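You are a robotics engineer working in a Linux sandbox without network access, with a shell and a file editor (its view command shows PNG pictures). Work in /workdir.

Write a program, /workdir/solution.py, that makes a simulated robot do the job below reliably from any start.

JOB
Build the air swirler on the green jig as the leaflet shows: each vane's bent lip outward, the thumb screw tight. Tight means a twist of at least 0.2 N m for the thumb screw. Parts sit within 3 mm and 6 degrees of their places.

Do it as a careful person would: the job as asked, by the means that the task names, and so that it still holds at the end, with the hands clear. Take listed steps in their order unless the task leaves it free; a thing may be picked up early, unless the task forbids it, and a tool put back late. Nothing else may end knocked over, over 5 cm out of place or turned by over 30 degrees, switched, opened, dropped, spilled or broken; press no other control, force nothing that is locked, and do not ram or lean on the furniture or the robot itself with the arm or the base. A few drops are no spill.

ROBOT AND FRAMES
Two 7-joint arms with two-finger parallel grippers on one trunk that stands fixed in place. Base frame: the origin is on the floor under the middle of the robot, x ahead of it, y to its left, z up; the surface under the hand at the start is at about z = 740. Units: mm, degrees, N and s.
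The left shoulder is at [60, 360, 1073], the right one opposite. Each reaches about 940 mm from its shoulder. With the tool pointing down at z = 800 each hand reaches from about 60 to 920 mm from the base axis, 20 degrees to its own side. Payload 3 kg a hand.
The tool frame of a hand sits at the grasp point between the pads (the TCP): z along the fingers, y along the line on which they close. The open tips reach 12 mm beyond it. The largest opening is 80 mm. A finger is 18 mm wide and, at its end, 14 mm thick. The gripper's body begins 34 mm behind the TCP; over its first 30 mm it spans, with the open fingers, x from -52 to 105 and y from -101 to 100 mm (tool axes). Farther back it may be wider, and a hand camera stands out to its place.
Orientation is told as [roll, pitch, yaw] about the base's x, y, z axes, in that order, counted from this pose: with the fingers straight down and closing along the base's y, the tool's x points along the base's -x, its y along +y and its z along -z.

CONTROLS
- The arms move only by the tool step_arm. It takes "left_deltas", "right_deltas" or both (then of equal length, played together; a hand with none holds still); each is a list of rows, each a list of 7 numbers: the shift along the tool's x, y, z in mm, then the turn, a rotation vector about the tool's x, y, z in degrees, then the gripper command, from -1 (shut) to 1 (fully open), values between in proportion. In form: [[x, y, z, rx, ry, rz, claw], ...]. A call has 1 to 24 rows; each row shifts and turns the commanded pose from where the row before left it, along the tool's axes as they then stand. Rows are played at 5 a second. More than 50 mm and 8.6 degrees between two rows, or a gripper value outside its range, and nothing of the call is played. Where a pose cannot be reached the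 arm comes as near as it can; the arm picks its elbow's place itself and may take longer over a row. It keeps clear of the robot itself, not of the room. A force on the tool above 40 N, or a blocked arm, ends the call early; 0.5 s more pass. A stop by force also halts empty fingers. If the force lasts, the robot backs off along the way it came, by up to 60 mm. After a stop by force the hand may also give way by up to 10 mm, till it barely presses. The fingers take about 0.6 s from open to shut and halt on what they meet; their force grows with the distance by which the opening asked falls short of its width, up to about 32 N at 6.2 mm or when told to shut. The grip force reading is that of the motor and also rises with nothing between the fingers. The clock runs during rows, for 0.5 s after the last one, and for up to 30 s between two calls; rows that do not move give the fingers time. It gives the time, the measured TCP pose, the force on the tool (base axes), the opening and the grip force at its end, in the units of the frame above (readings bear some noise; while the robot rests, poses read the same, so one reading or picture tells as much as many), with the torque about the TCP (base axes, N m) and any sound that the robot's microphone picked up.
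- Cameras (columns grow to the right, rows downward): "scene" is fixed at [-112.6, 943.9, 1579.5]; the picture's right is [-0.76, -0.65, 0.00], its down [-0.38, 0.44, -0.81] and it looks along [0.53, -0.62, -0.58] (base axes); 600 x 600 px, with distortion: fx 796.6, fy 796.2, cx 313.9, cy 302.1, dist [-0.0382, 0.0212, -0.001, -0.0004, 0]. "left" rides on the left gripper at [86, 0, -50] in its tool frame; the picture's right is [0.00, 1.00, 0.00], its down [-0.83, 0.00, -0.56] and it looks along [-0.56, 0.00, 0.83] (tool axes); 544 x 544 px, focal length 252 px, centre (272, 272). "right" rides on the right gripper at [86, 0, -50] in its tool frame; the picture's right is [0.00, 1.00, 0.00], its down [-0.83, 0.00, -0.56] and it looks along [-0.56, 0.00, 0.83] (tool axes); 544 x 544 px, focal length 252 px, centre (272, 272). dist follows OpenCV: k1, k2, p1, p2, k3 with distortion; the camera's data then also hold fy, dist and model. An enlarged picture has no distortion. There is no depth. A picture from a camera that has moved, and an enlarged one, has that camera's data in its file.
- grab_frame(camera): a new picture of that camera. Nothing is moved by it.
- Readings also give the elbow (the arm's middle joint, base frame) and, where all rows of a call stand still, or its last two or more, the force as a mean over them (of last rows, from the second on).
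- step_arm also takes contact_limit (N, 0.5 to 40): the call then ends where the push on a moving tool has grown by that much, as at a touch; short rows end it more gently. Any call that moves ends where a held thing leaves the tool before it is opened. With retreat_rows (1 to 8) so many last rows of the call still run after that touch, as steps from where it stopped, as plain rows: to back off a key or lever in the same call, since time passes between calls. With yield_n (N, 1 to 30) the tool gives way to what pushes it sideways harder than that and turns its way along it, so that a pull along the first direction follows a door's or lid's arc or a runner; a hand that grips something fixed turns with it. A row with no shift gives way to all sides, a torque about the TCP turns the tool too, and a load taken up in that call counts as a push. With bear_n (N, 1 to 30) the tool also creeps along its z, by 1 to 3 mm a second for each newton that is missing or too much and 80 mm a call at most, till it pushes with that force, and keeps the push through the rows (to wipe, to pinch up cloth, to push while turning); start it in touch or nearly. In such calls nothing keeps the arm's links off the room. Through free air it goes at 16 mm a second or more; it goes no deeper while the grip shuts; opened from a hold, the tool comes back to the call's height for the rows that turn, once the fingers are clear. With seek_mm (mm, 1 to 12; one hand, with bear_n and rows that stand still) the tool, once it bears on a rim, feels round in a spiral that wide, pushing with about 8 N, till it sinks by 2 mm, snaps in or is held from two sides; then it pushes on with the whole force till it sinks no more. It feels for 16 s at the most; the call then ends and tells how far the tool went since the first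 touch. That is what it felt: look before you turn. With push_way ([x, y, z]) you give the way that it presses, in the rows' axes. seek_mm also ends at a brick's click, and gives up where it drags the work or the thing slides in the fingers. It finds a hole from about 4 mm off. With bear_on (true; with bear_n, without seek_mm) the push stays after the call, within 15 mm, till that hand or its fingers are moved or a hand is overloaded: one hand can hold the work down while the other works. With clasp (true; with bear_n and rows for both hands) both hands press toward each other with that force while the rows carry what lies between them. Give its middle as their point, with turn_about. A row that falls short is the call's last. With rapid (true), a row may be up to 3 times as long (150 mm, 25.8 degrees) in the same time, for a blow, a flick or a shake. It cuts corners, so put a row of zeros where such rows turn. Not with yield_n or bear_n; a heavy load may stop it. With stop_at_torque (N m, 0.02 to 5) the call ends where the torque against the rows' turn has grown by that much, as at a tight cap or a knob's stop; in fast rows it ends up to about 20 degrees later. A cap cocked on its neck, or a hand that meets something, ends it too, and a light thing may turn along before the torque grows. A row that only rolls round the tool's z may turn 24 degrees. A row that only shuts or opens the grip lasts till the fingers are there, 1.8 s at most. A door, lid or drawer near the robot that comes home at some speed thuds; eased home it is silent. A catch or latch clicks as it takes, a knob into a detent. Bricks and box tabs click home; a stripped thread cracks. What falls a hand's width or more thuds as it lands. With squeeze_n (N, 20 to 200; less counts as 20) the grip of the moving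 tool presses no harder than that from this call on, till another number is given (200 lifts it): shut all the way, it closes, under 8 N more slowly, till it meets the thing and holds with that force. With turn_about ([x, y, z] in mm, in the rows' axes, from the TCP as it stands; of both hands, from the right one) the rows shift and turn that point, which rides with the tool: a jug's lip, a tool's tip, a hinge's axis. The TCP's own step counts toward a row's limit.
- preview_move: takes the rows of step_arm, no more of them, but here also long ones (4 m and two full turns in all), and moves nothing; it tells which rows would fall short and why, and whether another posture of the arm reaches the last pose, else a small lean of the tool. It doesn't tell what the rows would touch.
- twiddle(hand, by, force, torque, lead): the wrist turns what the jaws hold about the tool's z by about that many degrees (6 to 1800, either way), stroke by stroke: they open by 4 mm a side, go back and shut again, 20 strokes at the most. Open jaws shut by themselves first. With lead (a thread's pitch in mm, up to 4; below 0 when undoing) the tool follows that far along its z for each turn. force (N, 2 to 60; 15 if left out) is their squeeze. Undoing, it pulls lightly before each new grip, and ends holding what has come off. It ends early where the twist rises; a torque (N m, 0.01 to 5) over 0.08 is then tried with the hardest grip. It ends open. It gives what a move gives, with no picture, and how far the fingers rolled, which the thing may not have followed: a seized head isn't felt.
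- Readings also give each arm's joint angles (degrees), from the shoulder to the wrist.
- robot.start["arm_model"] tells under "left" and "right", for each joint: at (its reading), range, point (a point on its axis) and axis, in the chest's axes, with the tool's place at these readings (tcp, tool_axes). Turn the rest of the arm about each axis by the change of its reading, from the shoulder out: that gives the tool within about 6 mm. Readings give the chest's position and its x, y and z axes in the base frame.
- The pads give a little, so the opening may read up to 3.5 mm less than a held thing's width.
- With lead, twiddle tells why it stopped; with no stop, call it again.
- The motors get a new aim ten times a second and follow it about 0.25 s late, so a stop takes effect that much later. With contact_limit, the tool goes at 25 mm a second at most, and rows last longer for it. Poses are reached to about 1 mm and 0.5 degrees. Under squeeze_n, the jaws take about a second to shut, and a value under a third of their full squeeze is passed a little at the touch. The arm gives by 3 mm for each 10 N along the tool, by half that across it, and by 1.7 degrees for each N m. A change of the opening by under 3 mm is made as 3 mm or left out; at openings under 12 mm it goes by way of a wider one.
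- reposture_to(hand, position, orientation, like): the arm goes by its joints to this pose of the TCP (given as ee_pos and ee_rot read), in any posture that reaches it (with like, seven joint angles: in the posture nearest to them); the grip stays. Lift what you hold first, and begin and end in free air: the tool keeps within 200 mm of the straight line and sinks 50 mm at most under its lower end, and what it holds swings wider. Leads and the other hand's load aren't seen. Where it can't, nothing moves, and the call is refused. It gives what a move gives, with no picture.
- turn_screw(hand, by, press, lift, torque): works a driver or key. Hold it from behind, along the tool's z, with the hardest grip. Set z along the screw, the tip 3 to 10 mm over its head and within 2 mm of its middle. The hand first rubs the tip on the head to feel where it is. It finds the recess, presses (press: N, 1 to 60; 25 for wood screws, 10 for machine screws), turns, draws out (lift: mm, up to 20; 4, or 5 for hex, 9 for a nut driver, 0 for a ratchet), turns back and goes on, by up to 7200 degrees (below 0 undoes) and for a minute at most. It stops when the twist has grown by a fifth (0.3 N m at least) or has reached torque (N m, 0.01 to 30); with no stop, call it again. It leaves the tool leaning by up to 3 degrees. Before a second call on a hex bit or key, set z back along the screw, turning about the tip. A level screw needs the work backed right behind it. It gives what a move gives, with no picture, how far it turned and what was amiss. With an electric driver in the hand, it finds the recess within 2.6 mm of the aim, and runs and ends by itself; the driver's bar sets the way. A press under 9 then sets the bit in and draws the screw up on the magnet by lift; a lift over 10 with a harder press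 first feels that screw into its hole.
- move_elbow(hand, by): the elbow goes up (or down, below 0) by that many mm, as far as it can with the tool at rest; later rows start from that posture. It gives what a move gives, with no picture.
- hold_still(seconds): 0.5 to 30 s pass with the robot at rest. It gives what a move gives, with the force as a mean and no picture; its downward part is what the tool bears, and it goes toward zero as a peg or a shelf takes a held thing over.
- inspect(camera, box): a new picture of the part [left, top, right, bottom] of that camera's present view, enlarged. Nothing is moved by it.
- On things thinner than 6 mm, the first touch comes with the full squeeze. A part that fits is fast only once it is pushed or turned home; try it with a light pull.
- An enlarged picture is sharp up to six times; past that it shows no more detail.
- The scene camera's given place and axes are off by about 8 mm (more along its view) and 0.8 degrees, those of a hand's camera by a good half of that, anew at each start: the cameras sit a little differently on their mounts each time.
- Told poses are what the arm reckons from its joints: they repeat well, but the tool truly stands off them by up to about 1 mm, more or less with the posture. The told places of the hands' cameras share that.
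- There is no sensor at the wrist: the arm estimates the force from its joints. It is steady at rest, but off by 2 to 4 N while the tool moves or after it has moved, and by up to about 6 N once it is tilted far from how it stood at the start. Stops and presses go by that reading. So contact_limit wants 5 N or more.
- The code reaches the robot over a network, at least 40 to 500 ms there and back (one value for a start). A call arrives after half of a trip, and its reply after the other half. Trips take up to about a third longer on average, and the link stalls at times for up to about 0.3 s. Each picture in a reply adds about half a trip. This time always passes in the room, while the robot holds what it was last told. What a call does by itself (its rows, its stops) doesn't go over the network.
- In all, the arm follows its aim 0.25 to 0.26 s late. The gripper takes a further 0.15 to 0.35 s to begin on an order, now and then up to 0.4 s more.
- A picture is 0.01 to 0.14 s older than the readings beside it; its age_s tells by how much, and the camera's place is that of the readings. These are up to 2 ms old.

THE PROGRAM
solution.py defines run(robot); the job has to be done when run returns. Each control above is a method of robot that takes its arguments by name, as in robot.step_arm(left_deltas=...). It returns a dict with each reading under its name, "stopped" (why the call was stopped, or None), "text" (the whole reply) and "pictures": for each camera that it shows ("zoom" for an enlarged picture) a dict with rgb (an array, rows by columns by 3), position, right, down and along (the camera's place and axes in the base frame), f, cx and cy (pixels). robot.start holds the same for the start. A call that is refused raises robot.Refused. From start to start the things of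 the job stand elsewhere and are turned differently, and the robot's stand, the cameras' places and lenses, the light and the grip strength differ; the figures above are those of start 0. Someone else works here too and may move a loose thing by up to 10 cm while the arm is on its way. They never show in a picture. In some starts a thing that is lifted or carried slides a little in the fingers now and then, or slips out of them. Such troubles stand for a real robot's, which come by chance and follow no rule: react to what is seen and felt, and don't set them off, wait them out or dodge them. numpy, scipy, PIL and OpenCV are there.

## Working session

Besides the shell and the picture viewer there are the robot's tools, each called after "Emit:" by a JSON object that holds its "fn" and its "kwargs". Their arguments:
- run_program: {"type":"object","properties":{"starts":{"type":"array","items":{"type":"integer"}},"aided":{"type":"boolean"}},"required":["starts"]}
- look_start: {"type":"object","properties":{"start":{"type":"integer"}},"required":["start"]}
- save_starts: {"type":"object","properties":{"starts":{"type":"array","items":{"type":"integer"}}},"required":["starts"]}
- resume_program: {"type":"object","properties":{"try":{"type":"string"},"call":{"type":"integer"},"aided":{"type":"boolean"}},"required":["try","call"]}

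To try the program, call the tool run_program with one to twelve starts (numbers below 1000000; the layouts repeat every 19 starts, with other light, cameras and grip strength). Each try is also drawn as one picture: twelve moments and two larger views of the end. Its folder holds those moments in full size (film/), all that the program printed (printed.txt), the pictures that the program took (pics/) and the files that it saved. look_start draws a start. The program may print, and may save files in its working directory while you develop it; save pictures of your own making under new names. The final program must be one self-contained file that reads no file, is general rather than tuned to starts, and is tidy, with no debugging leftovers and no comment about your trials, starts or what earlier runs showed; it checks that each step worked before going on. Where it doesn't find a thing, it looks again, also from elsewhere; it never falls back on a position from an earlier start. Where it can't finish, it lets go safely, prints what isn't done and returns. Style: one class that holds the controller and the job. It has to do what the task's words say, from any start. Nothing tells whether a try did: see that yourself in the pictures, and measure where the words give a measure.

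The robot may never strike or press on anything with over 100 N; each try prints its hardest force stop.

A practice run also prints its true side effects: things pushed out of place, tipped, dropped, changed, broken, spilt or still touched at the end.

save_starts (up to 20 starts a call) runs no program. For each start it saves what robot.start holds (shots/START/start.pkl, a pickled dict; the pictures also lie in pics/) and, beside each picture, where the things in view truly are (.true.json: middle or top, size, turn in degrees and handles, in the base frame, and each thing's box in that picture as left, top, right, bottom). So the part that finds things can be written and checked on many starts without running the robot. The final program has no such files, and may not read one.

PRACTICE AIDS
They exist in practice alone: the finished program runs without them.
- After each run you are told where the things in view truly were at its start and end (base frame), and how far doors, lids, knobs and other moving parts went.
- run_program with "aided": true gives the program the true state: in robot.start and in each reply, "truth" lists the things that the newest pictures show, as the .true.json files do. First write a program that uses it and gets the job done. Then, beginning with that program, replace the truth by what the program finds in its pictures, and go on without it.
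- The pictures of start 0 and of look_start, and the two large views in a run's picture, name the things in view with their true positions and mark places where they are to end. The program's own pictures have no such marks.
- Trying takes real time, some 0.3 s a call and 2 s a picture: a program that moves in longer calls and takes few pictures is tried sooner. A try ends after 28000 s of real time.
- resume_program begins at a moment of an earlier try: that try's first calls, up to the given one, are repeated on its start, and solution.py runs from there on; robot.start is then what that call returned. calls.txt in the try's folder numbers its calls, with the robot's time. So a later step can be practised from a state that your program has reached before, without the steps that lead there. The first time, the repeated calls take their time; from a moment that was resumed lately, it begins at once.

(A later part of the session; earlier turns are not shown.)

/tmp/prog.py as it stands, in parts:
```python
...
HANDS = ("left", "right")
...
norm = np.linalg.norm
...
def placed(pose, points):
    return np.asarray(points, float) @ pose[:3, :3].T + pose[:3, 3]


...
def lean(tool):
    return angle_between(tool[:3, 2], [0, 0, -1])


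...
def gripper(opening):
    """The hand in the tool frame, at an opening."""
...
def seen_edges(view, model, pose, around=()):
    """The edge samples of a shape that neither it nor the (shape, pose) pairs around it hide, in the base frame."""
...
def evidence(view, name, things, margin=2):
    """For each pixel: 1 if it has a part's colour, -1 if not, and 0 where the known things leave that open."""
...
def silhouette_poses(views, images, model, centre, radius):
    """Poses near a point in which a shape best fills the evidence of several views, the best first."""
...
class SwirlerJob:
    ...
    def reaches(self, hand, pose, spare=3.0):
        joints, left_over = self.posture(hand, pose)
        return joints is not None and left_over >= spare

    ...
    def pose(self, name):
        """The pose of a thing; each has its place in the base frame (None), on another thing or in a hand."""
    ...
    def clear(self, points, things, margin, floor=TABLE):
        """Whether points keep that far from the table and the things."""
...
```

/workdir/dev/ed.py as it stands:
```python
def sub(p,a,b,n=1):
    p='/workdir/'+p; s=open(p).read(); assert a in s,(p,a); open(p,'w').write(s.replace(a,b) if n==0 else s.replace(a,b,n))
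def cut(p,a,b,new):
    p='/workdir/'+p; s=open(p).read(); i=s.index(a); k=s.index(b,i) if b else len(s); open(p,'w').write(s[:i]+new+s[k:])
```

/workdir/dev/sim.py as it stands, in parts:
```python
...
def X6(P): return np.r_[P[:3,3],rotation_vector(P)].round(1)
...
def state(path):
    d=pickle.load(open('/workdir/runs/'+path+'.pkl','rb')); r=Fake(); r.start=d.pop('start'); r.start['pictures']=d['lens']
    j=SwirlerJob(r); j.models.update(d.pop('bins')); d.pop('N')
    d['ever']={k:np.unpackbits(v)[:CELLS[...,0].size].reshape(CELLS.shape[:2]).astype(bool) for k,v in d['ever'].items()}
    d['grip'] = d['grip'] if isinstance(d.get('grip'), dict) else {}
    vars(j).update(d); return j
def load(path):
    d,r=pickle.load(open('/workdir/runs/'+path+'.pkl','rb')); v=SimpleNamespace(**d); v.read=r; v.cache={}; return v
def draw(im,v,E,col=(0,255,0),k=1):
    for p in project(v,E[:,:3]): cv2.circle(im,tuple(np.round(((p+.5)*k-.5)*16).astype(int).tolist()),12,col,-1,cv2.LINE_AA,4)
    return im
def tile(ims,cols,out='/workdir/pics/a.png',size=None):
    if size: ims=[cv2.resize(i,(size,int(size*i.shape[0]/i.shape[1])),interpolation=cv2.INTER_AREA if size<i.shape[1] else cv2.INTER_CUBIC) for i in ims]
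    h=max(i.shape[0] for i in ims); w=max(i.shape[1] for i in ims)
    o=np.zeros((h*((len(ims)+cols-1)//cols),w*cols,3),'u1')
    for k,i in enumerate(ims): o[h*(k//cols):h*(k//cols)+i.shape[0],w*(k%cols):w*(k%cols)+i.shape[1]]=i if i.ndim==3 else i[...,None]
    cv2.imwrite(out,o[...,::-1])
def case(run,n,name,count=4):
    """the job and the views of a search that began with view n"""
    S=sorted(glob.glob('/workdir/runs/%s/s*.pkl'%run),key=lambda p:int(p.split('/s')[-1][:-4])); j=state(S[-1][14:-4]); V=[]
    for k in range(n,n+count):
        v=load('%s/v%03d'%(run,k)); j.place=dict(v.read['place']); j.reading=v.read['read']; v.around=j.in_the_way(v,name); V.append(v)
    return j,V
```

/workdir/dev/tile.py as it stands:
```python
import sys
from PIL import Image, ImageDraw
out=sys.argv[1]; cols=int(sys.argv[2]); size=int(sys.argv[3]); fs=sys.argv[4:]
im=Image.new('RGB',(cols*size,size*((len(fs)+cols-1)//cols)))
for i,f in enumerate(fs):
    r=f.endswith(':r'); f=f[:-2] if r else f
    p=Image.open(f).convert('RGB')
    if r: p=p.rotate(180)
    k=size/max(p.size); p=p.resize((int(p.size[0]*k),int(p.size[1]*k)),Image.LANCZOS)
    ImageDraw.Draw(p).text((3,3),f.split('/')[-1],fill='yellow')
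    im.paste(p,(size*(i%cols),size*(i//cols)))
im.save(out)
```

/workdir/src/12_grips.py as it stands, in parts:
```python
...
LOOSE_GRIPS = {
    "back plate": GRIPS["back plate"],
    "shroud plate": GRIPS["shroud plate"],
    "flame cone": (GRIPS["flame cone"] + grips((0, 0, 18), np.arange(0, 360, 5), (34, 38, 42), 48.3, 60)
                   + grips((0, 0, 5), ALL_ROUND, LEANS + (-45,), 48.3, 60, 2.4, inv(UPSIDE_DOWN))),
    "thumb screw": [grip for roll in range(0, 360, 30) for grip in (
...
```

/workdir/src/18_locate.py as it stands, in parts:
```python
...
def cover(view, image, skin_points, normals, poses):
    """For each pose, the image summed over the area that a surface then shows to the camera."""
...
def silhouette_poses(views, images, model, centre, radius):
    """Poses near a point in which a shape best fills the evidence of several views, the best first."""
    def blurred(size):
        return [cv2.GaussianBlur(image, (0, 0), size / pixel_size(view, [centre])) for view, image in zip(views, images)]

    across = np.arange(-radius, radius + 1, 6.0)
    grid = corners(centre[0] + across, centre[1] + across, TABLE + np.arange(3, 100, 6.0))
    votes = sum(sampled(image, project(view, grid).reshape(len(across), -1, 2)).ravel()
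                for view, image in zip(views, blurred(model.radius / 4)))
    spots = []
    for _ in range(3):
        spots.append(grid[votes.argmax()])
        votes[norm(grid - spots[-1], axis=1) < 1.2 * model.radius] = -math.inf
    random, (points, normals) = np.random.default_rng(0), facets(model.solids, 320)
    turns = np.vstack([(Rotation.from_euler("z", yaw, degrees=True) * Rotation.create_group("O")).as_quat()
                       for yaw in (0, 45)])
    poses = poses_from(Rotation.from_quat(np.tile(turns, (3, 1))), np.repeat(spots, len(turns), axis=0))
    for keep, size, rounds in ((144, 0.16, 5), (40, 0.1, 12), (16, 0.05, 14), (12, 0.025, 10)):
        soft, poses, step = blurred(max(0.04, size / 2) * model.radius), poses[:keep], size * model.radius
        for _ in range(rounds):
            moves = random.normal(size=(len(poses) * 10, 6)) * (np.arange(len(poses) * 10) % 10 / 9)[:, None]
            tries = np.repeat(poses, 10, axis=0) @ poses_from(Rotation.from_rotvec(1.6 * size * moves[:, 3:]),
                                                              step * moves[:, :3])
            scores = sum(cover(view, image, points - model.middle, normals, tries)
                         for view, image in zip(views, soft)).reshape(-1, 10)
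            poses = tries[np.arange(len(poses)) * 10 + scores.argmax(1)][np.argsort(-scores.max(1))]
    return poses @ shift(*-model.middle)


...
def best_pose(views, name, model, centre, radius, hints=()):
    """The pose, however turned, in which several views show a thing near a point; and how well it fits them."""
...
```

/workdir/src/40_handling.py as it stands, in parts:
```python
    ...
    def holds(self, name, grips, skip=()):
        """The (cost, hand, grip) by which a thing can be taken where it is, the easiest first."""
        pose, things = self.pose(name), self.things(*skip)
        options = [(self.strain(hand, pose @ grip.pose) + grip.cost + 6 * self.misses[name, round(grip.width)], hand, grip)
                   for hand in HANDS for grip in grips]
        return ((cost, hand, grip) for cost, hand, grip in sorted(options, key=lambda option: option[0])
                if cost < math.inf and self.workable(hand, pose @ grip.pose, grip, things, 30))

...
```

```bash
cd /workdir/runs; grep -E "^ +[0-9]+ c" 025_start67/log.txt | awk '$2>="c230" && length($2)==4 && $2<="c326"' | cut -c1-170 | head -70
```

```text
  432 c230   fit v62 thumb screw q0.98 d 2.1 1.0 0.2 0.0 0.3 -0.4 <708 -412 754 h147 l0>
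  435 c231   offset [0.59 1.28 1.39]
  437 c232   offset [-0.55  0.01  0.59]
  439 c233   eased [ 708.  -411.7  757.7] F [-1.14 -0.65  0.61] open 40.2
  441 c234   shut right 0.0
  446 c237 > lose thumb screw
  446 c237 ! take RuntimeError('the fingers did not get hold of the thumb screw')
  446 c237 ! bring RuntimeError('the fingers did not get hold of the thumb screw')
  446 c237 SETBACK the fingers did not get hold of the thumb screw
  448 c238 > locate thumb screw
  464 c247   best v63 thumb screw q0.64 [ 748.1 -417.8  751.6] 762.3 -412.8 755.3 -12.4 134.5 -82.4
  479 c255   best v67 thumb screw q0.66 [ 748.1 -417.9  751.2] 761.9 -412.7 756.0 -10.1 131.3 -79.4
  479 c255 > bring thumb screw
  479 c255 > plan_laying thumb screw [24]
  479 c255 < plan_laying (right grip<0 -3 -2 h0 l60> None <530 -150 754 h0 l60>) cpu 0.2
  479 c255 > take right thumb screw grip<0 -3 -2 h0 l60>
  487 c258   fit v71 thumb screw q0.94 d 0.7 0.0 -0.3 -0.0 -0.3 -0.3 <761 -413 756 h-159 l67>
  490 c259   offset [0.33 1.21 1.78]
  492 c260   offset [-0.37 -0.22  1.75]
  494 c261   eased [ 760. -413.  760.] F [ 1.89 -1.56 -0.96] open 40.0
  496 c262   shut right 26.5
  498 c263 > lay right thumb screw <530 -150 754 h0 l60>
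  505 c266   fit v72 thumb screw q0.94 d 0.3 0.4 0.2 -0.0 0.2 0.0 <530 -150 781 h-0 l60>
  510 c268   eased [ 528.5 -149.6  759.4] F [-0.37 -2.26 -0.73] open 26.5
  515 c271 < bring True cpu 0.5
  515 c271 > bring thumb screw
  515 c271 > take left thumb screw grip<-2 0 2 h-0 l45>
  529 c275   joints [-17.9, -28.6, -0.4, 150.5, -0.5, 58.1, -18.1]
  529 c275   call reposture_to None | 
  537 c278   fit v73 thumb screw q0.93 d -0.5 -4.6 2.1 -0.0 0.2 0.3 <529 -154 756 h0 l0>
  540 c279   offset [1.32 0.11 1.63]
  542 c280   offset [ 0.19 -0.71  0.61]
  543 c281   offset [-0.31  0.29  0.61]
  546 c282   eased [ 525.8 -153.6  759. ] F [-1.02  2.03  0.68] open 41.9
  548 c283   shut left 26.5
  549 c284 > seat left thumb screw flame cone <0 0 36 h90 l90>
  561 c287 DROPPED thumb screw <421 479 1052 h180 l0>
  561 c287 > lose thumb screw
  561 c287 ! seat RuntimeError('the thumb screw slipped out of the fingers')
  561 c287 ! bring RuntimeError('the thumb screw slipped out of the fingers')
  561 c287 SETBACK the thumb screw slipped out of the fingers
  561 c287 > locate thumb screw
  568 c289   joints [-17.7, -28.4, -0.8, 150.2, -0.3, 58.3, -18.3]
  568 c289   call reposture_to None | 
  573 c293   best v74 thumb screw q0.84 [460.1 484.2 762.3] 460.4 484.2 746.7 -76.2 -64.5 -77.9
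  586 c301   best v76 thumb screw q0.89 [459.5 483.7 763. ] 459.7 483.8 747.5 -76.5 -64.0 -77.4
  586 c301 > bring thumb screw
  586 c301 > plan_laying thumb screw [24]
  586 c301 < bring False cpu 2.6
  586 c301 > make_room thumb screw
  586 c301 > drag thumb screw
  594 c302   shut left 0.0
  600 c304   eased [455.8 485.8 801.5] F [ 0.86  2.1  -0.27] open 0.0
  603 c305   call step_arm stopped in row 8 (left hand): the force on the tool changed by as much as was asked; the c | 
  603 c305   eased [455.7 485.5 796.3] F [-1.   3.2  1. ] open 0.0
  607 c306   call step_arm None | 
  609 c307 < drag True cpu 0.1
  609 c307 > lose thumb screw
  609 c307 > locate thumb screw
  622 c316   best v80 thumb screw q0.80 [463.7 483.5 763.4] 463.9 483.5 747.8 -73.3 -66.9 -74.4
  636 c324   best v84 thumb screw q0.85 [463.2 483.4 763.5] 463.3 483.5 748.0 -49.4 -79.8 -50.1
  636 c324 > bring thumb screw
  636 c324 > plan_laying thumb screw [24]
  636 c324 < bring False cpu 2.7
  636 c324 > make_room thumb screw
  636 c324 > drag thumb screw
  645 c325   shut left 0.0
```

```bash
cd /workdir/dev; cat > t4.py <<'E'
from sim import *
for st in ('025_start67/s301','025_start75/s383'):
    j=state(st); n='thumb screw'; print(st, X6(j.pose(n)), j.place[n][0], j.pose(n)[:3,0].round(2))
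    H=list(j.holds(n,LOOSE_GRIPS[n])); print(len(H))
    for c,h,g in H[:4]: print(round(c,1),h,X6(g.pose),lean(j.pose(n)@g.pose))
    for g in LOOSE_GRIPS[n]:
        P=j.pose(n)@g.pose
        if lean(P)<62: print(round(lean(P)), g.width, X6(g.pose)[:3], placed(P,gripper(g.opening).points)[:,2].min().round(1), [j.reaches(h,P) for h in HANDS], [j.clear(placed(P,gripper(g.opening).points),[t],1.2,0) for t in [(j.models[n],j.pose(n))]])
E
python3 t4.py | awk '!s[$0]++' | head -40; grep -E "^ +[0-9]+ c" ../runs/025_start67/log.txt | tail -3 | cut -c1-150; python3 -c "
import pickle
for n in (255,271):
    d=pickle.load(open('/workdir/runs/025_start67/s%d.pkl'%n,'rb')) if 0 else None
"; grep -n "" ../runs/025_start67/calls.txt | sed -n '270,288p' | cut -c1-200
```

```text
025_start67/s301 [459.7 483.8 747.5 -76.5 -64.  -77.4] None [-0.01 -0.01  1.  ]
8
23.2 left [  9.8   2.   -1.1  56.8 -40.7 -23.5] 44.89492950613201
23.4 left [  9.8   2.3  -0.   84.9 -35.2 -35.2] 44.636436685568235
23.5 left [  9.8   1.1  -2.   28.4 -43.9 -11.8] 45.18101965853579
23.8 left [  9.8   2.    1.1 112.7 -27.  -46.7] 44.475577125736926
60 28 [1.6 0.  2.8] 675.4 [True, False] [True]
53 28 [2.  0.  2.6] 688.5 [True, False] [True]
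45 28 [2.3 0.  2.3] 702.2 [True, False] [True]
60 28 [ 1.6 -0.   2.8] 724.2 [True, False] [True]
45 28 [9.8 0.  2.3] 709.7 [True, False] [True]
45 28 [ 9.8 -0.   2.3] 743.6 [True, False] [True]
60 28 [ 1.6 -1.4  2.4] 674.9 [True, False] [True]
53 28 [ 2.  -1.3  2.2] 688.0 [True, False] [True]
45 28 [ 2.3 -1.1  2. ] 701.8 [True, False] [True]
60 28 [ 1.6 -1.4  2.4] 723.8 [True, False] [True]
45 28 [ 9.8 -1.1  2. ] 709.3 [True, False] [True]
45 28 [ 9.8 -1.1  2. ] 743.5 [True, False] [True]
60 28 [ 1.6 -2.4  1.4] 674.3 [False, False] [True]
53 28 [ 2.  -2.2  1.3] 687.5 [False, False] [True]
45 28 [ 2.3 -2.   1.1] 701.2 [False, False] [True]
60 28 [ 1.6 -2.4  1.4] 723.5 [False, False] [True]
45 28 [ 9.8 -2.   1.1] 708.7 [False, False] [True]
45 28 [ 9.8 -2.   1.1] 743.5 [False, False] [True]
60 28 [ 1.6 -2.8  0. ] 673.9 [False, False] [True]
53 28 [ 2.  -2.6  0. ] 687.1 [False, False] [True]
45 28 [ 2.3 -2.3  0. ] 700.8 [False, False] [True]
60 28 [ 1.6 -2.8 -0. ] 723.2 [False, False] [True]
45 28 [ 9.8 -2.3  0. ] 708.3 [False, False] [True]
45 28 [ 9.8 -2.3 -0. ] 743.6 [False, False] [True]
61 28 [ 1.6 -2.4 -1.4] 673.6 [False, False] [True]
54 28 [ 2.  -2.2 -1.3] 687.0 [False, False] [True]
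46 28 [ 2.3 -2.  -1.1] 700.7 [False, False] [True]
61 28 [ 1.6 -2.4 -1.4] 723.1 [False, False] [True]
46 28 [ 9.8 -2.  -1.1] 708.2 [False, False] [True]
46 28 [ 9.8 -2.  -1.1] 743.7 [False, False] [True]
61 28 [ 1.6 -1.4 -2.4] 673.6 [False, False] [True]
54 28 [ 2.  -1.3 -2.2] 687.0 [False, False] [True]
46 28 [ 2.3 -1.1 -2. ] 700.6 [False, False] [True]
61 28 [ 1.6 -1.4 -2.4] 723.1 [False, False] [True]
 1521 c723 < drag True cpu 0.1
 1521 c723 > lose thumb screw
 1521 c723 Traceback (most recent call last):
270:270 513.5 s step_arm
271:271 515.1 s step_arm
272:272 516.4 s step_arm
273:273 522.1 s step_arm
274:274 523.5 s step_arm
275:275 528.7 s reposture_to
276:276 534.4 s step_arm
277:277 537.0 s step_arm
278:278 537.4 s inspect
279:279 540.4 s step_arm
280:280 542.0 s step_arm
281:281 543.4 s step_arm
282:282 545.9 s step_arm
283:283 547.6 s step_arm
284:284 549.0 s step_arm
285:285 554.8 s step_arm
286:286 558.8 s step_arm
287:287 560.6 s step_arm
288:288 562.4 s step_arm
```

```bash
cd /workdir/dev; grep -E "^ +[0-9]+ c" ../runs/025_start71/log.txt | awk '$2>="c195" && length($2)==4 && $2<="c249"' | cut -c1-170 | head -42; grep best ../runs/025_start79/log.txt; ls ../runs/025_start71/v*.jpg | tail -3; ls ../runs/025_start79/v*.jpg | tail -3
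```

```text
  319 c195   offset [-0.02 -0.66  0.49]
  320 c196   offset [ 0.88 -0.36  0.59]
  322 c197   offset [-0.72  0.14  0.69]
  323 c198   offset [0.28 0.64 0.49]
  325 c199   eased [649.  475.9 757.5] F [-1.6   0.36  0.71] open 47.7
  327 c200   shut left 28.9
  328 c201 > seat left shroud plate back plate <0 0 47 h-120 l0>
  330 c202   call step_arm stopped in row 7 (left hand): the held thing left the tool; the commanded pose is now the  | heard: thud
  330 c202 > lose shroud plate
  330 c202 ! seat RuntimeError('the shroud plate slipped out of the fingers')
  330 c202 ! bring RuntimeError('the shroud plate slipped out of the fingers')
  330 c202 SETBACK the shroud plate slipped out of the fingers
  331 c203 > locate shroud plate
  343 c212   best v53 shroud plate q1.05 [634.6 347.8 747.2] 634.6 347.8 740.2 0.0 0.0 132.6
  363 c220   best v57 shroud plate q1.05 [634.5 347.8 747.3] 634.5 347.8 740.3 0.0 0.0 132.5
  363 c220 < locate None cpu 20.5
  363 c220 > bring shroud plate
  363 c220 > take left shroud plate grip<0 0 16 h15 l0>
  378 c223   fit v61 shroud plate q1.00 d 0.2 0.4 0.6 0.0 0.1 0.0 <634 348 741 h133 l0>
  381 c224   offset [-0.36  0.06 -0.06]
  382 c225   offset [0.63 0.38 0.44]
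  383 c226   offset [-0.47  0.18 -0.56]
  385 c227   eased [633.4 347.1 756.4] F [ 0.74 -1.11 -0.6 ] open 48.1
  387 c228   shut left 28.9
  388 c229 > seat left shroud plate back plate <0 0 47 h60 l0>
  392 c231 DROPPED shroud plate <610 150 854 h117 l0>
  392 c231 > lose shroud plate
  392 c231 ! seat RuntimeError('the shroud plate slipped out of the fingers')
  392 c231 ! bring RuntimeError('the shroud plate slipped out of the fingers')
  392 c231 SETBACK the shroud plate slipped out of the fingers
  394 c232 > locate shroud plate
  406 c241   best v62 shroud plate q0.46 [600.7  70.2 769. ] 600.7 70.2 762.0 0.0 0.0 -29.9
  423 c249   best v66 shroud plate q0.48 [600.7  70.4 769. ] 600.7 70.4 762.0 0.0 0.0 -29.5
  423 c249 < locate None cpu 16.0
  423 c249 > bring shroud plate
  423 c249 > plan_laying shroud plate ((back plate <0 0 47 h0 l0>) (back plate <0 0 47 h60 l0>) (back plate <0 0 47 h120 l0>) (back plate <0 0 47 h180 l0>) (back plate <0
  423 c249 < bring False cpu 0.5
  423 c249 > make_room shroud plate
  423 c249 > drag shroud plate
  423 c249 < drag False cpu 0.0
  423 c249 ! make_room RuntimeError('no hand can bring the shroud plate to its seat')
  423 c249 SETBACK no hand can bring the shroud plate to its seat
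  113 c67   best v26 thumb screw q0.66 [528.1 -46.9 753.7] 528.1 -62.4 753.7 0.0 -0.0 89.7
  128 c75   best v30 thumb screw q0.74 [528.  -46.2 753.8] 528.1 -61.7 753.8 0.0 -0.0 90.6
  448 c235   best v57 shroud plate q0.45 [750.8  20.7 769. ] 750.8 20.7 762.0 0.0 0.0 -89.6
  467 c243   best v61 shroud plate q0.47 [750.8  20.6 768.9] 750.8 20.6 761.9 0.0 0.1 -89.3
../runs/025_start71/v067.jpg
../runs/025_start71/v068.jpg
../runs/025_start71/v069.jpg
../runs/025_start79/v062.jpg
../runs/025_start79/v063.jpg
../runs/025_start79/v064.jpg
```

```bash
cd /workdir/runs; python3 ../dev/tile.py ../pics/a.png 4 400 025_start71/v06[2-5].jpg 025_start79/v05[7-9].jpg 025_start79/v060.jpg
```

```text
(no output)
```

View /workdir/pics/a.png

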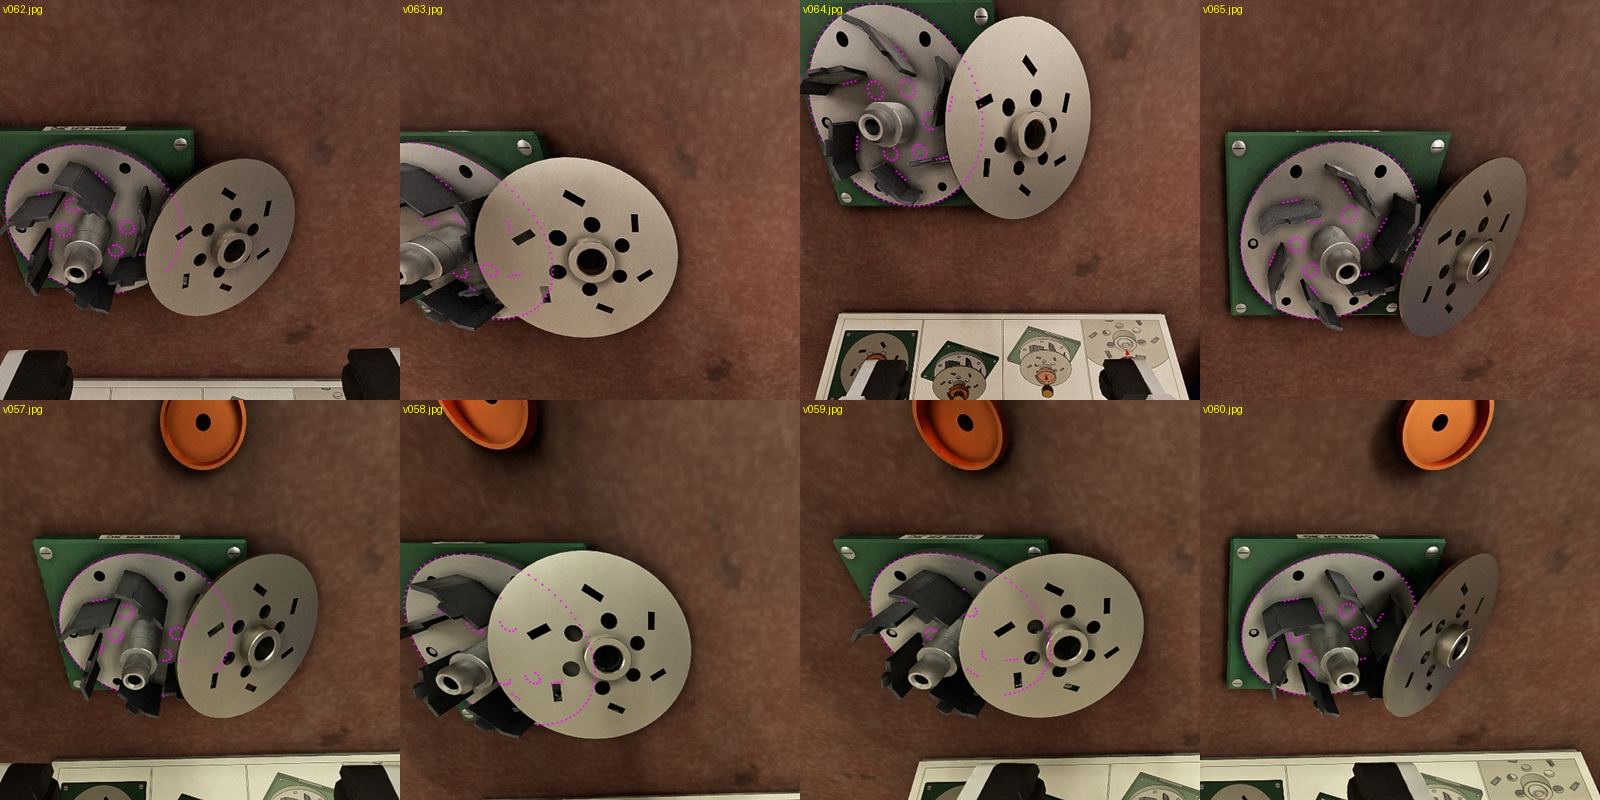

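```bash
cd /workdir/dev; cat ../src/17_survey.py | sed -n 1,50p; cat l5.py; cat > t4.py <<'E'
from sim import *
ims=[]
for run,n in (('025_start71',62),('025_start79',57)):
    j,V=case(run,n,'shroud plate'); m=j.models['shroud plate']
    E=[evidence(v,'shroud plate',v.around) for v in V]
    ims+=[(e*127+128).astype('u1') for e in E]
    c=np.r_[placed(j.lost['shroud plate'],m.middle)[:2],760] if 'shroud plate' in j.lost else np.array([610,150,760.])
    for P in silhouette_poses(V,E,m,c,126)[:12:2]: print(X6(P), P[:3,2].round(2))
tile(ims,4,size=400)
E
python3 t4.py
```

```text
# ------------------------------------------------------------------------------------------------ searching the table

CELL = 2.0
CELLS = corners(np.arange(260, 1120, CELL), np.arange(-660, 800, CELL), [TABLE + 6]).reshape(430, -1, 3)


def colours(rgb, seen=True):
    """Masks of the kinds of colour in an image, told against the table's."""
    red, green, blue = np.log(rgb + 8).transpose(2, 0, 1)
    redness, warmth = red - green, green - blue
    table = seen & (redness > 0.16) & (warmth < 0.45)
    if table.sum() > 500:
        redness, warmth = redness - np.median(redness[table]), warmth - np.median(warmth[table])
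    kinds = {"blue": warmth < -0.5, "green": (redness < -0.6) & (warmth > -0.1),
             "orange": (redness > 0.15) & (warmth > 0.22), "yellow": (redness < 0.3) & (warmth > 0.45),
             "grey": (redness < -0.15) & (redness > -0.6) & (np.abs(warmth) < 0.4),
             "bare": (np.abs(redness) < 0.15) & (np.abs(warmth) < 0.2)}
    return {kind: mask & seen for kind, mask in kinds.items()}


def colour_map(view):
    """The kinds of colour that the cells of the table have in a wide picture."""
    pixels = project(view, CELLS)
    size = len(view.rgb)
    seen = np.all((pixels > 1) & (pixels < [size - 2, 0.62 * size]), axis=-1)
    return colours(sampled(cv2.GaussianBlur(view.rgb.astype("f4"), (0, 0), 0.8), pixels), seen)


def share_in(mask, region):
    """For each cell, the share of a region about it that the mask fills."""
    return cv2.filter2D(mask.astype("f4"), -1, region / region.sum(), borderType=cv2.BORDER_CONSTANT)


def blots(mask, ground, length, width=None, yaws=(0,), least=0.5):
    """Poses where a disc or an oblong of that size fills the mask with ground about it, the best first."""
    half = math.ceil((length * 0.75 + 24) / CELL)
    offsets = CELL * corners(*[np.arange(-half, half + 1)] * 2, [0])
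    scores = []
    for yaw in yaws:
        local = placed(turn(z=-yaw), offsets).reshape(2 * half + 1, -1, 3)[..., :2]
        out = (np.abs(local) - [length / 2, width / 2]).max(-1) if width else norm(local, axis=-1) - length / 2
        scores.append(share_in(mask, out < -1) * share_in(ground, (out > 6) & (out < 22)))
    best, which = np.max(scores, axis=0), np.argmax(scores, axis=0)
    found = []
    while best.max() > least and len(found) < 3:
        cell = np.unravel_index(best.argmax(), best.shape)
        found.append(shift(*CELLS[cell][:2], TABLE) @ turn(z=yaws[which[cell]]))
        best[norm(CELLS - CELLS[cell], axis=-1) < max(40, 0.6 * length)] = 0
from sim import *
import multiprocessing as mp
C=[]
for run in sorted(glob.glob('/workdir/runs/024_start*')):
    run=run[14:]; L=open('/workdir/runs/%s/log.txt'%run).read().split('\n'); k=0
    for i,l in enumerate(L):
        if '> locate' in l:
            B=[]
            for m in L[i+1:]:
                if ' best ' in m: B.append(m)
                elif '> ' in m or '< locate' in m or '! locate' in m: break
            if len(B)>=1 and (len(B)<=4 or not k):
                g=lambda m:re.search(r'best v(\d+) (.*) q([\d.-]+) \[(.*)\] (.*)',m).groups()
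                a,b=g(B[0]),g(B[min(1,len(B)-1)]); C.append((run,a[1],int(a[0]),int(b[0]),float(a[2]),float(b[2]),np.array(b[3].split(),float),np.array(b[4].split(),float)))
            k+=len(B)>4
def one(c):
    run,name,n1,n2,q1,q2,mid,x=c; out='%s %s v%d old %.2f %.2f'%(run[-2:],name,n1,q1,q2); t=time.time()
    for n,r in ((n1,126),(n2,18)):
        j,V=case(run,n,name); 
        V=[v for v in V if v.hand==V[0].hand]
        cen=np.r_[placed(j.lost.get(name,P6(x)) if 0 else V[0].tool,[-70,0,0])[:2],760] if r>50 else mid
        p,q=best_pose(V,name,j.models[name],cen,r,j.hints(name,cen,r) if hasattr(j,'hints') else ())
        out+='  | %.2f d %4.1f %3.0f'%(q,*mismatch(j.models[name],p,P6(x)))
        if r>50: mid=placed(p,j.models[name].middle)
    return out+' %s %.0fs'%(mid.round(),time.time()-t)
if len(sys.argv)>1: C=[c for c in C if '%s:%d'%(c[0][-2:],c[2]) in sys.argv[1:]]
with mp.Pool(2) as P:
    for o in P.imap(one,C): print(o,flush=True)
[627.2 167.4 716.6 -38.  147.4  10.6] [ 0.41  0.24 -0.88]
[629.5 167.2 715.1 138.3 109.5  31.8] [ 0.28  0.21 -0.94]
[618.3 166.4 740.2 -58.8 159.1 -15.7] [ 0.22 -0.11 -0.97]
[621.9 163.5 732.9 155.   82.   19.5] [ 0.22  0.05 -0.97]
[623.8 166.2 731.  127.3 109.9  13.1] [ 0.24 -0.05 -0.97]
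[625.  164.1 720.4   5.4 -18.7  27. ] [-0.29 -0.16  0.94]
[779.5  95.  716.8 -25.5 137.   14.4] [ 0.59  0.29 -0.75]
[ 778.2   93.9  718.5 -154.6   -6.7  -55.1] [ 0.61  0.28 -0.74]
[769.5  92.7 732.3 -26.4 -27.2  80.3] [-0.57  0.03  0.82]
[776.1  95.7 719.4 -47.4 -26.4 154.7] [-0.58 -0.22  0.79]
[777.7  94.2 719.2 123.5 100.3  55.8] [ 0.6   0.24 -0.76]
[773.6  94.3 722.3 -54.5 -16.1 167.5] [-0.59 -0.16  0.79]
```

View /workdir/pics/a.png

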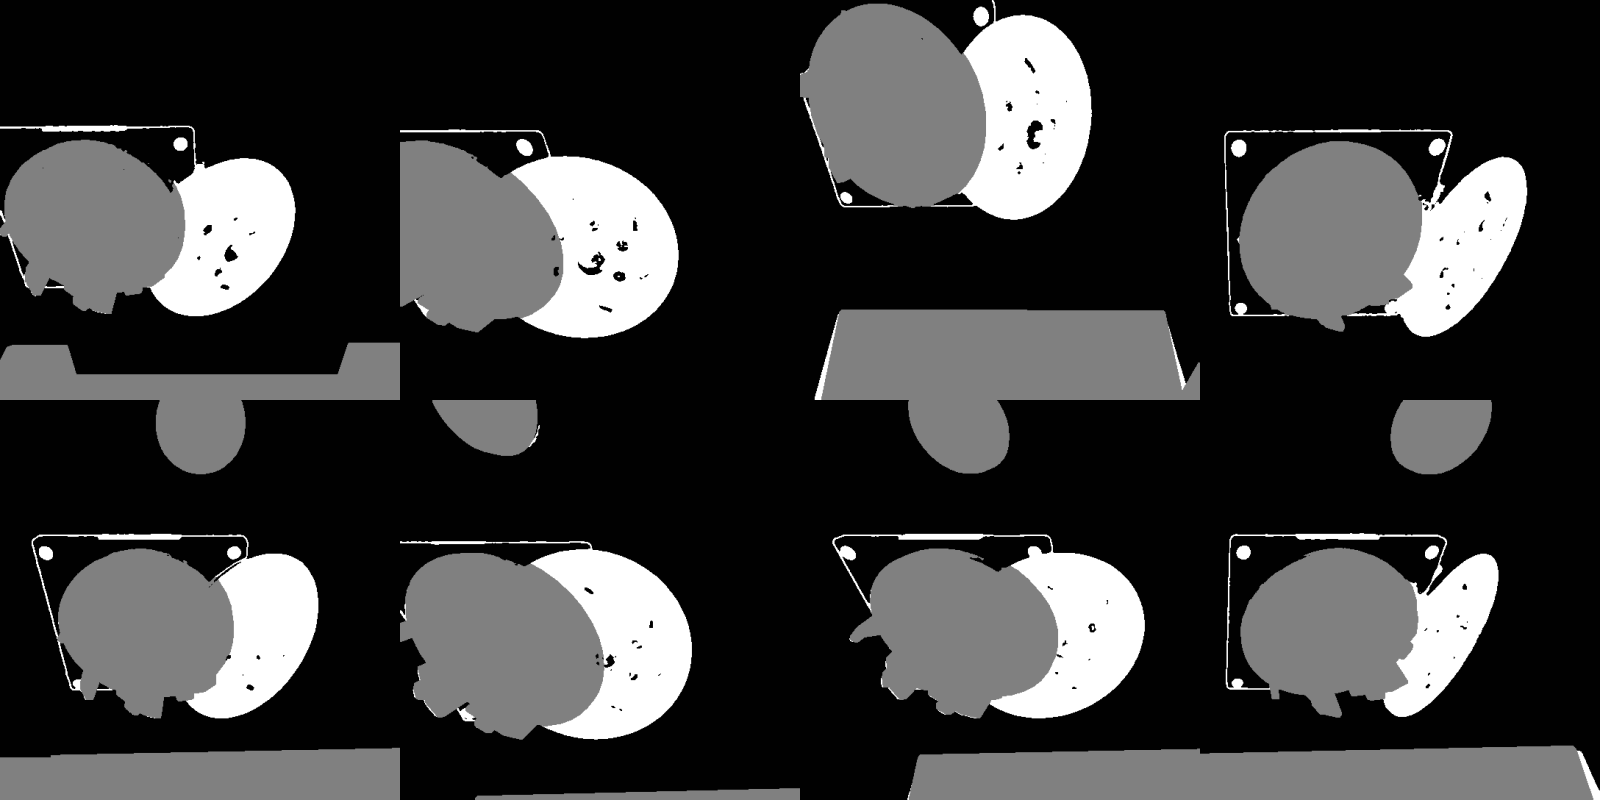

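```bash
cd /workdir/dev; cat > e_tmp.py <<'E'
from ed import *
sub('src/18_locate.py','''            scores = sum(cover(view, image, points - model.middle, normals, tries)
                         for view, image in zip(views, soft)).reshape(-1, 10)''','''            scores = sum(cover(view, image, points - model.middle, normals, tries)
                         / norm(tries[:, :3, 3] - view.camera[:3, 3], axis=1) ** 2
                         for view, image in zip(views, soft)).reshape(-1, 10)''')
E
python3 e_tmp.py; cat > t4.py <<'E'
from sim import *
ims=[]
for run,n,name in (('025_start71',62,'shroud plate'),('025_start79',57,'shroud plate'),('025_start71',53,'shroud plate')):
    j,V=case(run,n,name); m=j.models[name]
    E=[evidence(v,name,v.around) for v in V]
    c=np.r_[placed(V[0].tool,[-70,0,0])[:2],760]
    for P in silhouette_poses(V,E,m,c,126)[:12:3]: print(X6(P), P[:3,2].round(2))
    t=time.time(); P,q=best_pose(V,name,m,c,126); print('best',q,X6(P),placed(P,m.middle).round(), P[:3,2].round(2),time.time()-t)
    ims+=[draw(v.rgb.copy(),v,seen_edges(v,m,P,v.around)) for v in V]
tile(ims,4,size=400)
E
python3 t4.py
```

```text
[607.5 167.3 772.  -22.4 -21.1 -70.3] [-0.06  0.48  0.88]
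[ 607.1  165.8  773.2  -15.1  -27.6 -107.8] [-0.05  0.45  0.89]
[608.8 166.5 771.4 -25.4 -10.5 -31.9] [-0.05  0.45  0.89]
[608.4 165.1 770.3 -21.6 -14.4 -47.1] [-0.07  0.42  0.9 ]
best 0.9834508481504189 [608.5 168.6 772.4 -28.8  -6.9 -17.7] [608. 172. 779.] [-0.04  0.49  0.87] 8.732056617736816
[747.3 101.4 775.9 -17.   39.4 142.3] [-0.07  0.53  0.85]
[ 744.9   99.9  775.5   -2.6  -44.1 -143.7] [-0.11  0.53  0.84]
[747.9 100.7 773.9 -20.4  37.4 142.7] [-0.11  0.52  0.85]
[747.8 100.9 775.4 -31.7  19.9  85.9] [-0.12  0.55  0.83]
best 0.948885422048726 [747.7 101.5 777.1 -13.9  45.1 153.5] [747. 105. 783.] [-0.07  0.55  0.83] 7.585210084915161
[ 632.9  347.4  742.4    0.1   -1.3 -100.7] [-0.01  0.01  1.  ]
[634.  347.4 741.2   0.4  -0.5  20.6] [-0.01 -0.01  1.  ]
[633.1 348.3 741.7   0.   -2.1 156. ] [-0.01 -0.03  1.  ]
[634.  348.7 741.9  -1.5  -0.7  97.6] [-0.02  0.01  1.  ]
best 1.05 [ 634.6  347.8  740.2   -0.     0.  -107.4] [635. 348. 747.] [0. 0. 1.] 9.915830135345459
```

```bash
cd /workdir/dev; grep -E "^ +[0-9]+ c" ../runs/025_start73/log.txt | grep -nE "fit|best|take|seat|SETB|comb" | cut -c1-150 | awk -F: '$1<130' | tail -48
```

```text
45:  100 c60   fit v32 jig q0.98 d 0.3 1.2 0.7 0.1 -0.0 0.1 <700 70 741 h0 l0>
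54:  114 c68   fit v33 jig q0.96 d -0.0 0.4 0.4 0.1 0.0 -0.0 <700 70 740 h-0 l0>
55:  114 c68   fit v33 back plate q0.99 d 0.5 -0.4 0.3 -0.1 -0.0 0.1 <700 70 753 h-30 l0>
57:  114 c68 > take left vane 5 grip<-1 -0 33 h-0 l0>
58:  121 c71   fit v34 comb q0.64 d 3.7 1.5 0.0 0.0 0.0 -0.1 <602 -74 740 h-52 l0>
59:  121 c71   fit v34 vane 5 q0.37 d -0.1 -0.1 0.1 0.2 -0.2 0.4 <636 -117 751 h38 l0>
60:  121 c71   fit v34 vane 5 q0.72 d -0.1 -2.6 -0.0 0.4 -0.1 0.3 <637 -119 751 h38 l0>
65:  132 c76 > seat left vane 5 back plate <-39 -13 10 h-110 l0> <0 0 0 h0 l0>
67:  140 c79   fit v35 vane 5 q0.88 d -0.4 0.0 0.4 0.2 -0.2 -0.5 <660 79 791 h-140 l0>
68:  140 c79   fit v35 back plate q1.00 d 0.7 -0.3 0.7 -0.0 0.0 0.1 <700 70 753 h-30 l0>
78:  154 c88   fit v36 back plate q1.00 d -0.1 -0.3 0.4 -0.1 0.0 0.0 <700 70 752 h-30 l0>
79:  154 c88   fit v36 vane 5 q0.80 d -0.1 0.0 1.0 -0.5 0.6 0.4 <660 78 763 h-140 l1>
80:  154 c88 > take left vane 1 grip<-2 0 33 h180 l0>
81:  158 c90   fit v37 comb q0.70 d -0.3 -1.0 -0.1 -0.0 0.1 0.1 <602 -74 740 h-52 l0>
82:  158 c90   fit v37 vane 1 q0.32 d -0.1 0.2 -0.0 -0.3 0.0 -0.2 <546 -3 751 h38 l0>
83:  158 c90   fit v37 vane 1 q0.63 d -0.3 -2.5 -0.0 0.4 -0.2 -0.5 <548 -5 751 h37 l1>
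88:  169 c95 > seat left vane 1 back plate <-9 -40 10 h-50 l0> <0 0 0 h0 l0>
89:  174 c97   fit v38 vane 1 q0.80 d 0.5 0.3 0.6 0.4 -0.2 1.0 <673 39 792 h-79 l1>
90:  174 c97   fit v38 back plate q0.99 d 0.0 0.4 0.5 0.0 0.1 0.0 <700 70 752 h-30 l0>
99:  188 c105   fit v39 back plate q0.99 d -0.0 0.2 0.6 0.1 0.1 0.0 <700 70 753 h-30 l0>
100:  188 c105   fit v39 vane 1 q0.74 d 0.3 -0.1 0.8 0.2 -0.3 -1.4 <673 39 763 h-81 l0>
101:  188 c105 > take right vane 6 grip<-2 0 33 h180 l0>
102:  198 c109   fit v40 comb q0.63 d 4.0 0.7 0.2 0.1 -0.2 -0.2 <605 -77 740 h-52 l0>
103:  198 c109   fit v40 vane 6 q0.04 d -0.2 0.0 -0.1 -0.0 -0.0 0.2 <659 -149 751 h38 l0>
104:  198 c109   fit v40 vane 6 q0.13 d -0.3 1.0 -0.2 -17.2 -0.1 0.7 <659 -148 751 h38 l17>
106:  198 c109 ! take RuntimeError('the vane 6 is not where it was')
107:  198 c109 SETBACK the vane 6 is not where it was
109:  214 c119   best v41 vane 6 q0.10 [ 658.  -153.3  769.3] 658.8 -149.6 751.2 -4.2 -2.3 -146.3
110:  230 c127   best v45 vane 6 q0.10 [ 635.9 -124.7  767. ] 636.8 -120.5 749.1 -2.1 -1.0 -142.1
111:  246 c135   best v49 vane 6 q0.38 [527.6  24.7 741.6] 543.3 34.0 743.8 -33.8 -100.6 94.1
112:  265 c143   best v53 vane 6 q0.27 [529.2  23.4 744.4] 540.8 37.4 741.5 83.3 -40.2 -40.2
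113:  282 c151   best v57 vane 6 q0.13 [ 660.5 -143.6  771. ] 659.2 -147.7 753.0 1.8 -0.1 39.9
114:  297 c159   best v61 vane 6 q0.10 [ 660.7 -143.6  771.3] 659.2 -148.6 753.6 -1.3 0.9 36.8
115:  315 c167   best v65 vane 6 q0.28 [ 768.7 -204.4  766.3] 786.5 -208.3 768.7 -66.8 -70.0 67.4
116:  341 c177   best v69 vane 6 q0.39 [528.2  27.1 744.3] 516.1 13.4 741.5 47.9 95.2 95.2
117:  359 c185   best v73 vane 6 q0.29 [526.8  23.9 741.6] 543.5 31.5 743.8 -38.6 -97.0 89.8
118:  381 c194   best v77 vane 6 q0.05 [ 658.1 -145.   770.1] 658.8 -148.4 752.0 1.6 -7.4 37.1
119:  402 c203   best v81 vane 6 q0.42 [527.1  25.  741.6] 544.0 32.0 743.8 -39.9 -96.0 88.6
120:  420 c211   best v85 vane 6 q0.29 [525.1  24.2 744.3] 513.1 10.4 741.5 47.7 95.5 95.5
121:  442 c220   best v89 vane 6 q0.19 [ 763.8 -554.   752.6] 780.4 -546.3 754.8 60.8 -94.3 -12.4
122:  463 c229   best v93 vane 6 q0.44 [791.1 256.2 765.1] 784.5 257.4 748.0 -41.9 -4.9 -153.0
123:  482 c237   best v97 vane 6 q0.23 [791.1 255.8 765.1] 784.9 257.0 747.8 -41.1 -5.3 -154.7
124:  504 c246   best v101 vane 6 q0.25 [ 858.4 -550.2  757.9] 842.9 -558.1 751.9 13.2 66.0 41.6
125:  523 c254   best v105 vane 6 q0.35 [526.9  26.6 754.6] 539.0 40.2 752.1 72.4 -64.3 -5.9
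126:  539 c262   best v109 vane 6 q0.31 [528.9  23.1 744.3] 540.5 37.1 741.5 83.3 -40.3 -40.3
127:  549 c266   best v113 vane 6 q0.12 [ 429.2 -524.3  814.5] 447.4 -521.3 813.4 54.5 -87.8 -41.0
128:  566 c275   best v115 vane 6 q0.30 [765.7 270.3 797. ] 757.0 265.3 781.6 -56.9 -30.4 -146.5
129:  584 c283   best v119 vane 6 q0.25 [798.8 265.7 757.2] 816.7 268.1 753.5 8.1 -89.3 20.8
```

```bash
cd /workdir/runs; grep -E "^ +[0-9]+ c" 025_start73/log.txt | grep -E "fit.*(comb|vane)" | head -16 | cut -c1-120; grep -h "fit.* comb " 025_start*/log.txt | awk '{print $6}' | sort | uniq -c | awk '{printf "%s:%s ", $2, $1}'; sed -n 50,90p ../src/17_survey.py
```

```text
   39 c27   fit v15 comb q0.45 d -22.5 5.7 -0.0 0.0 -0.0 2.8 <851 256 740 h18 l0>
   47 c33   fit v20 comb q0.67 d 15.1 -0.2 -0.3 -0.1 -0.0 0.3 <599 -72 740 h128 l0>
   47 c33   fit v20 vane 1 q0.03 d -0.1 -0.2 -0.2 0.1 -0.1 0.0 <654 -143 751 h-142 l0>
   47 c33   fit v20 vane 2 q0.28 d 0.3 -0.2 -0.1 0.1 0.1 0.5 <632 -115 751 h-142 l0>
   47 c33   fit v20 vane 3 q0.26 d 0.2 0.3 0.1 -0.1 0.1 0.7 <610 -87 751 h-142 l0>
   47 c33   fit v20 vane 4 q0.18 d -0.2 0.3 0.1 0.1 0.2 -0.5 <588 -58 751 h-143 l0>
   47 c33   fit v20 vane 5 q0.21 d -0.1 -0.0 -0.0 -0.1 -0.2 -0.1 <566 -29 751 h-142 l0>
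   47 c33   fit v20 vane 6 q0.00 d -0.0 -0.0 0.0 0.0 0.0 0.0 <544 -1 751 h-142 l0>
   47 c33   fit v20 vane 1 q0.63 d 0.2 -0.6 0.0 0.0 0.0 -0.3 <544 -1 751 h37 l0>
   47 c33   fit v20 vane 2 q0.40 d -0.0 0.0 0.0 -0.3 -0.1 -0.4 <566 -29 751 h37 l0>
   47 c33   fit v20 vane 3 q0.13 d 0.0 -0.2 0.0 0.1 -0.0 -0.1 <588 -58 751 h38 l0>
   47 c33   fit v20 vane 4 q0.17 d 0.4 -0.2 -0.0 0.4 0.6 -0.1 <610 -86 751 h38 l1>
   47 c33   fit v20 vane 5 q0.19 d 0.3 0.1 -0.1 -0.0 0.3 -0.1 <632 -114 751 h38 l0>
   47 c33   fit v20 vane 6 q0.03 d 0.2 0.2 -0.2 -0.2 0.1 -0.0 <654 -143 751 h38 l0>
  121 c71   fit v34 comb q0.64 d 3.7 1.5 0.0 0.0 0.0 -0.1 <602 -74 740 h-52 l0>
  121 c71   fit v34 vane 5 q0.37 d -0.1 -0.1 0.1 0.2 -0.2 0.4 <636 -117 751 h38 l0>
q0.34:1 q0.39:1 q0.40:1 q0.42:2 q0.43:2 q0.45:1 q0.46:1 q0.48:1 q0.50:1 q0.52:2 q0.55:1 q0.58:1 q0.63:1 q0.64:1 q0.66:1 q0.67:1 q0.69:2 q0.70:2 q0.77:1 q0.84:3 q0.86:2 q0.91:1 q0.92:1 q0.93:2 q0.95:1 q0.96:1 q0.97:2 q0.98:3 q0.99:17 q1.00:86         best[norm(CELLS - CELLS[cell], axis=-1) < max(40, 0.6 * length)] = 0
    return found


def patches(mask, least_area):
    """The cells of each connected part of a mask that is at least that large."""
    labels, count = ndimage.label(ndimage.binary_opening(mask, iterations=3))
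    sizes = np.bincount(labels.ravel()) * CELL ** 2
    return [CELLS[labels == k] for k in range(1, count + 1) if sizes[k] >= least_area]


def leaflet_guesses(mask):
    """The pose where a long straight edge has bare table before it and the pale sheet behind it."""
    offsets = CELL * corners(np.arange(-60, 61), np.arange(-110, 111), [0])
    yaws, scores = np.arange(-28, 29, 2), []
    for yaw in yaws:
        x, y, _ = placed(turn(z=-yaw), offsets).reshape(121, -1, 3).transpose(2, 0, 1)
        strip = (np.abs(x) < 14) & (np.abs(y) < 210)
        scores.append(share_in(mask["grey"], strip & (x > 0)) * share_in(mask["bare"], strip & (x < 0)))
    best = np.max(scores, axis=0)
    cell = np.unravel_index(best.argmax(), best.shape)
    pose = shift(*CELLS[cell][:2], TABLE) @ turn(z=yaws[np.argmax(scores, axis=0)[cell]])
    return [pose] if best.max() > 0.6 else []


def guesses(name, mask):
    """Rough poses at which a thing may stand, from a colour map."""
    ground = mask["bare"] | mask["green"]
    if name == "leaflet":
        return leaflet_guesses(mask)
    if name == "jig":
        return blots(mask["green"], mask["bare"], 141, 151, np.arange(-90, 90, 10))
    if name == "comb":
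        return blots(mask["grey"], ground, 217, 60, np.arange(0, 180, 7.5))
    if name == "block":
        return blots(mask["grey"], ground, 58)
    if name == "flame cone":
        return blots(mask["orange"], ground, 48, least=0.3)
    if name == "thumb screw":
        return [pose @ shift(z=13.7) for pose in blots(mask["yellow"], ground, 30, least=0.22)]
    return blots(mask["grey"], ground, 131, least=0.62)
```

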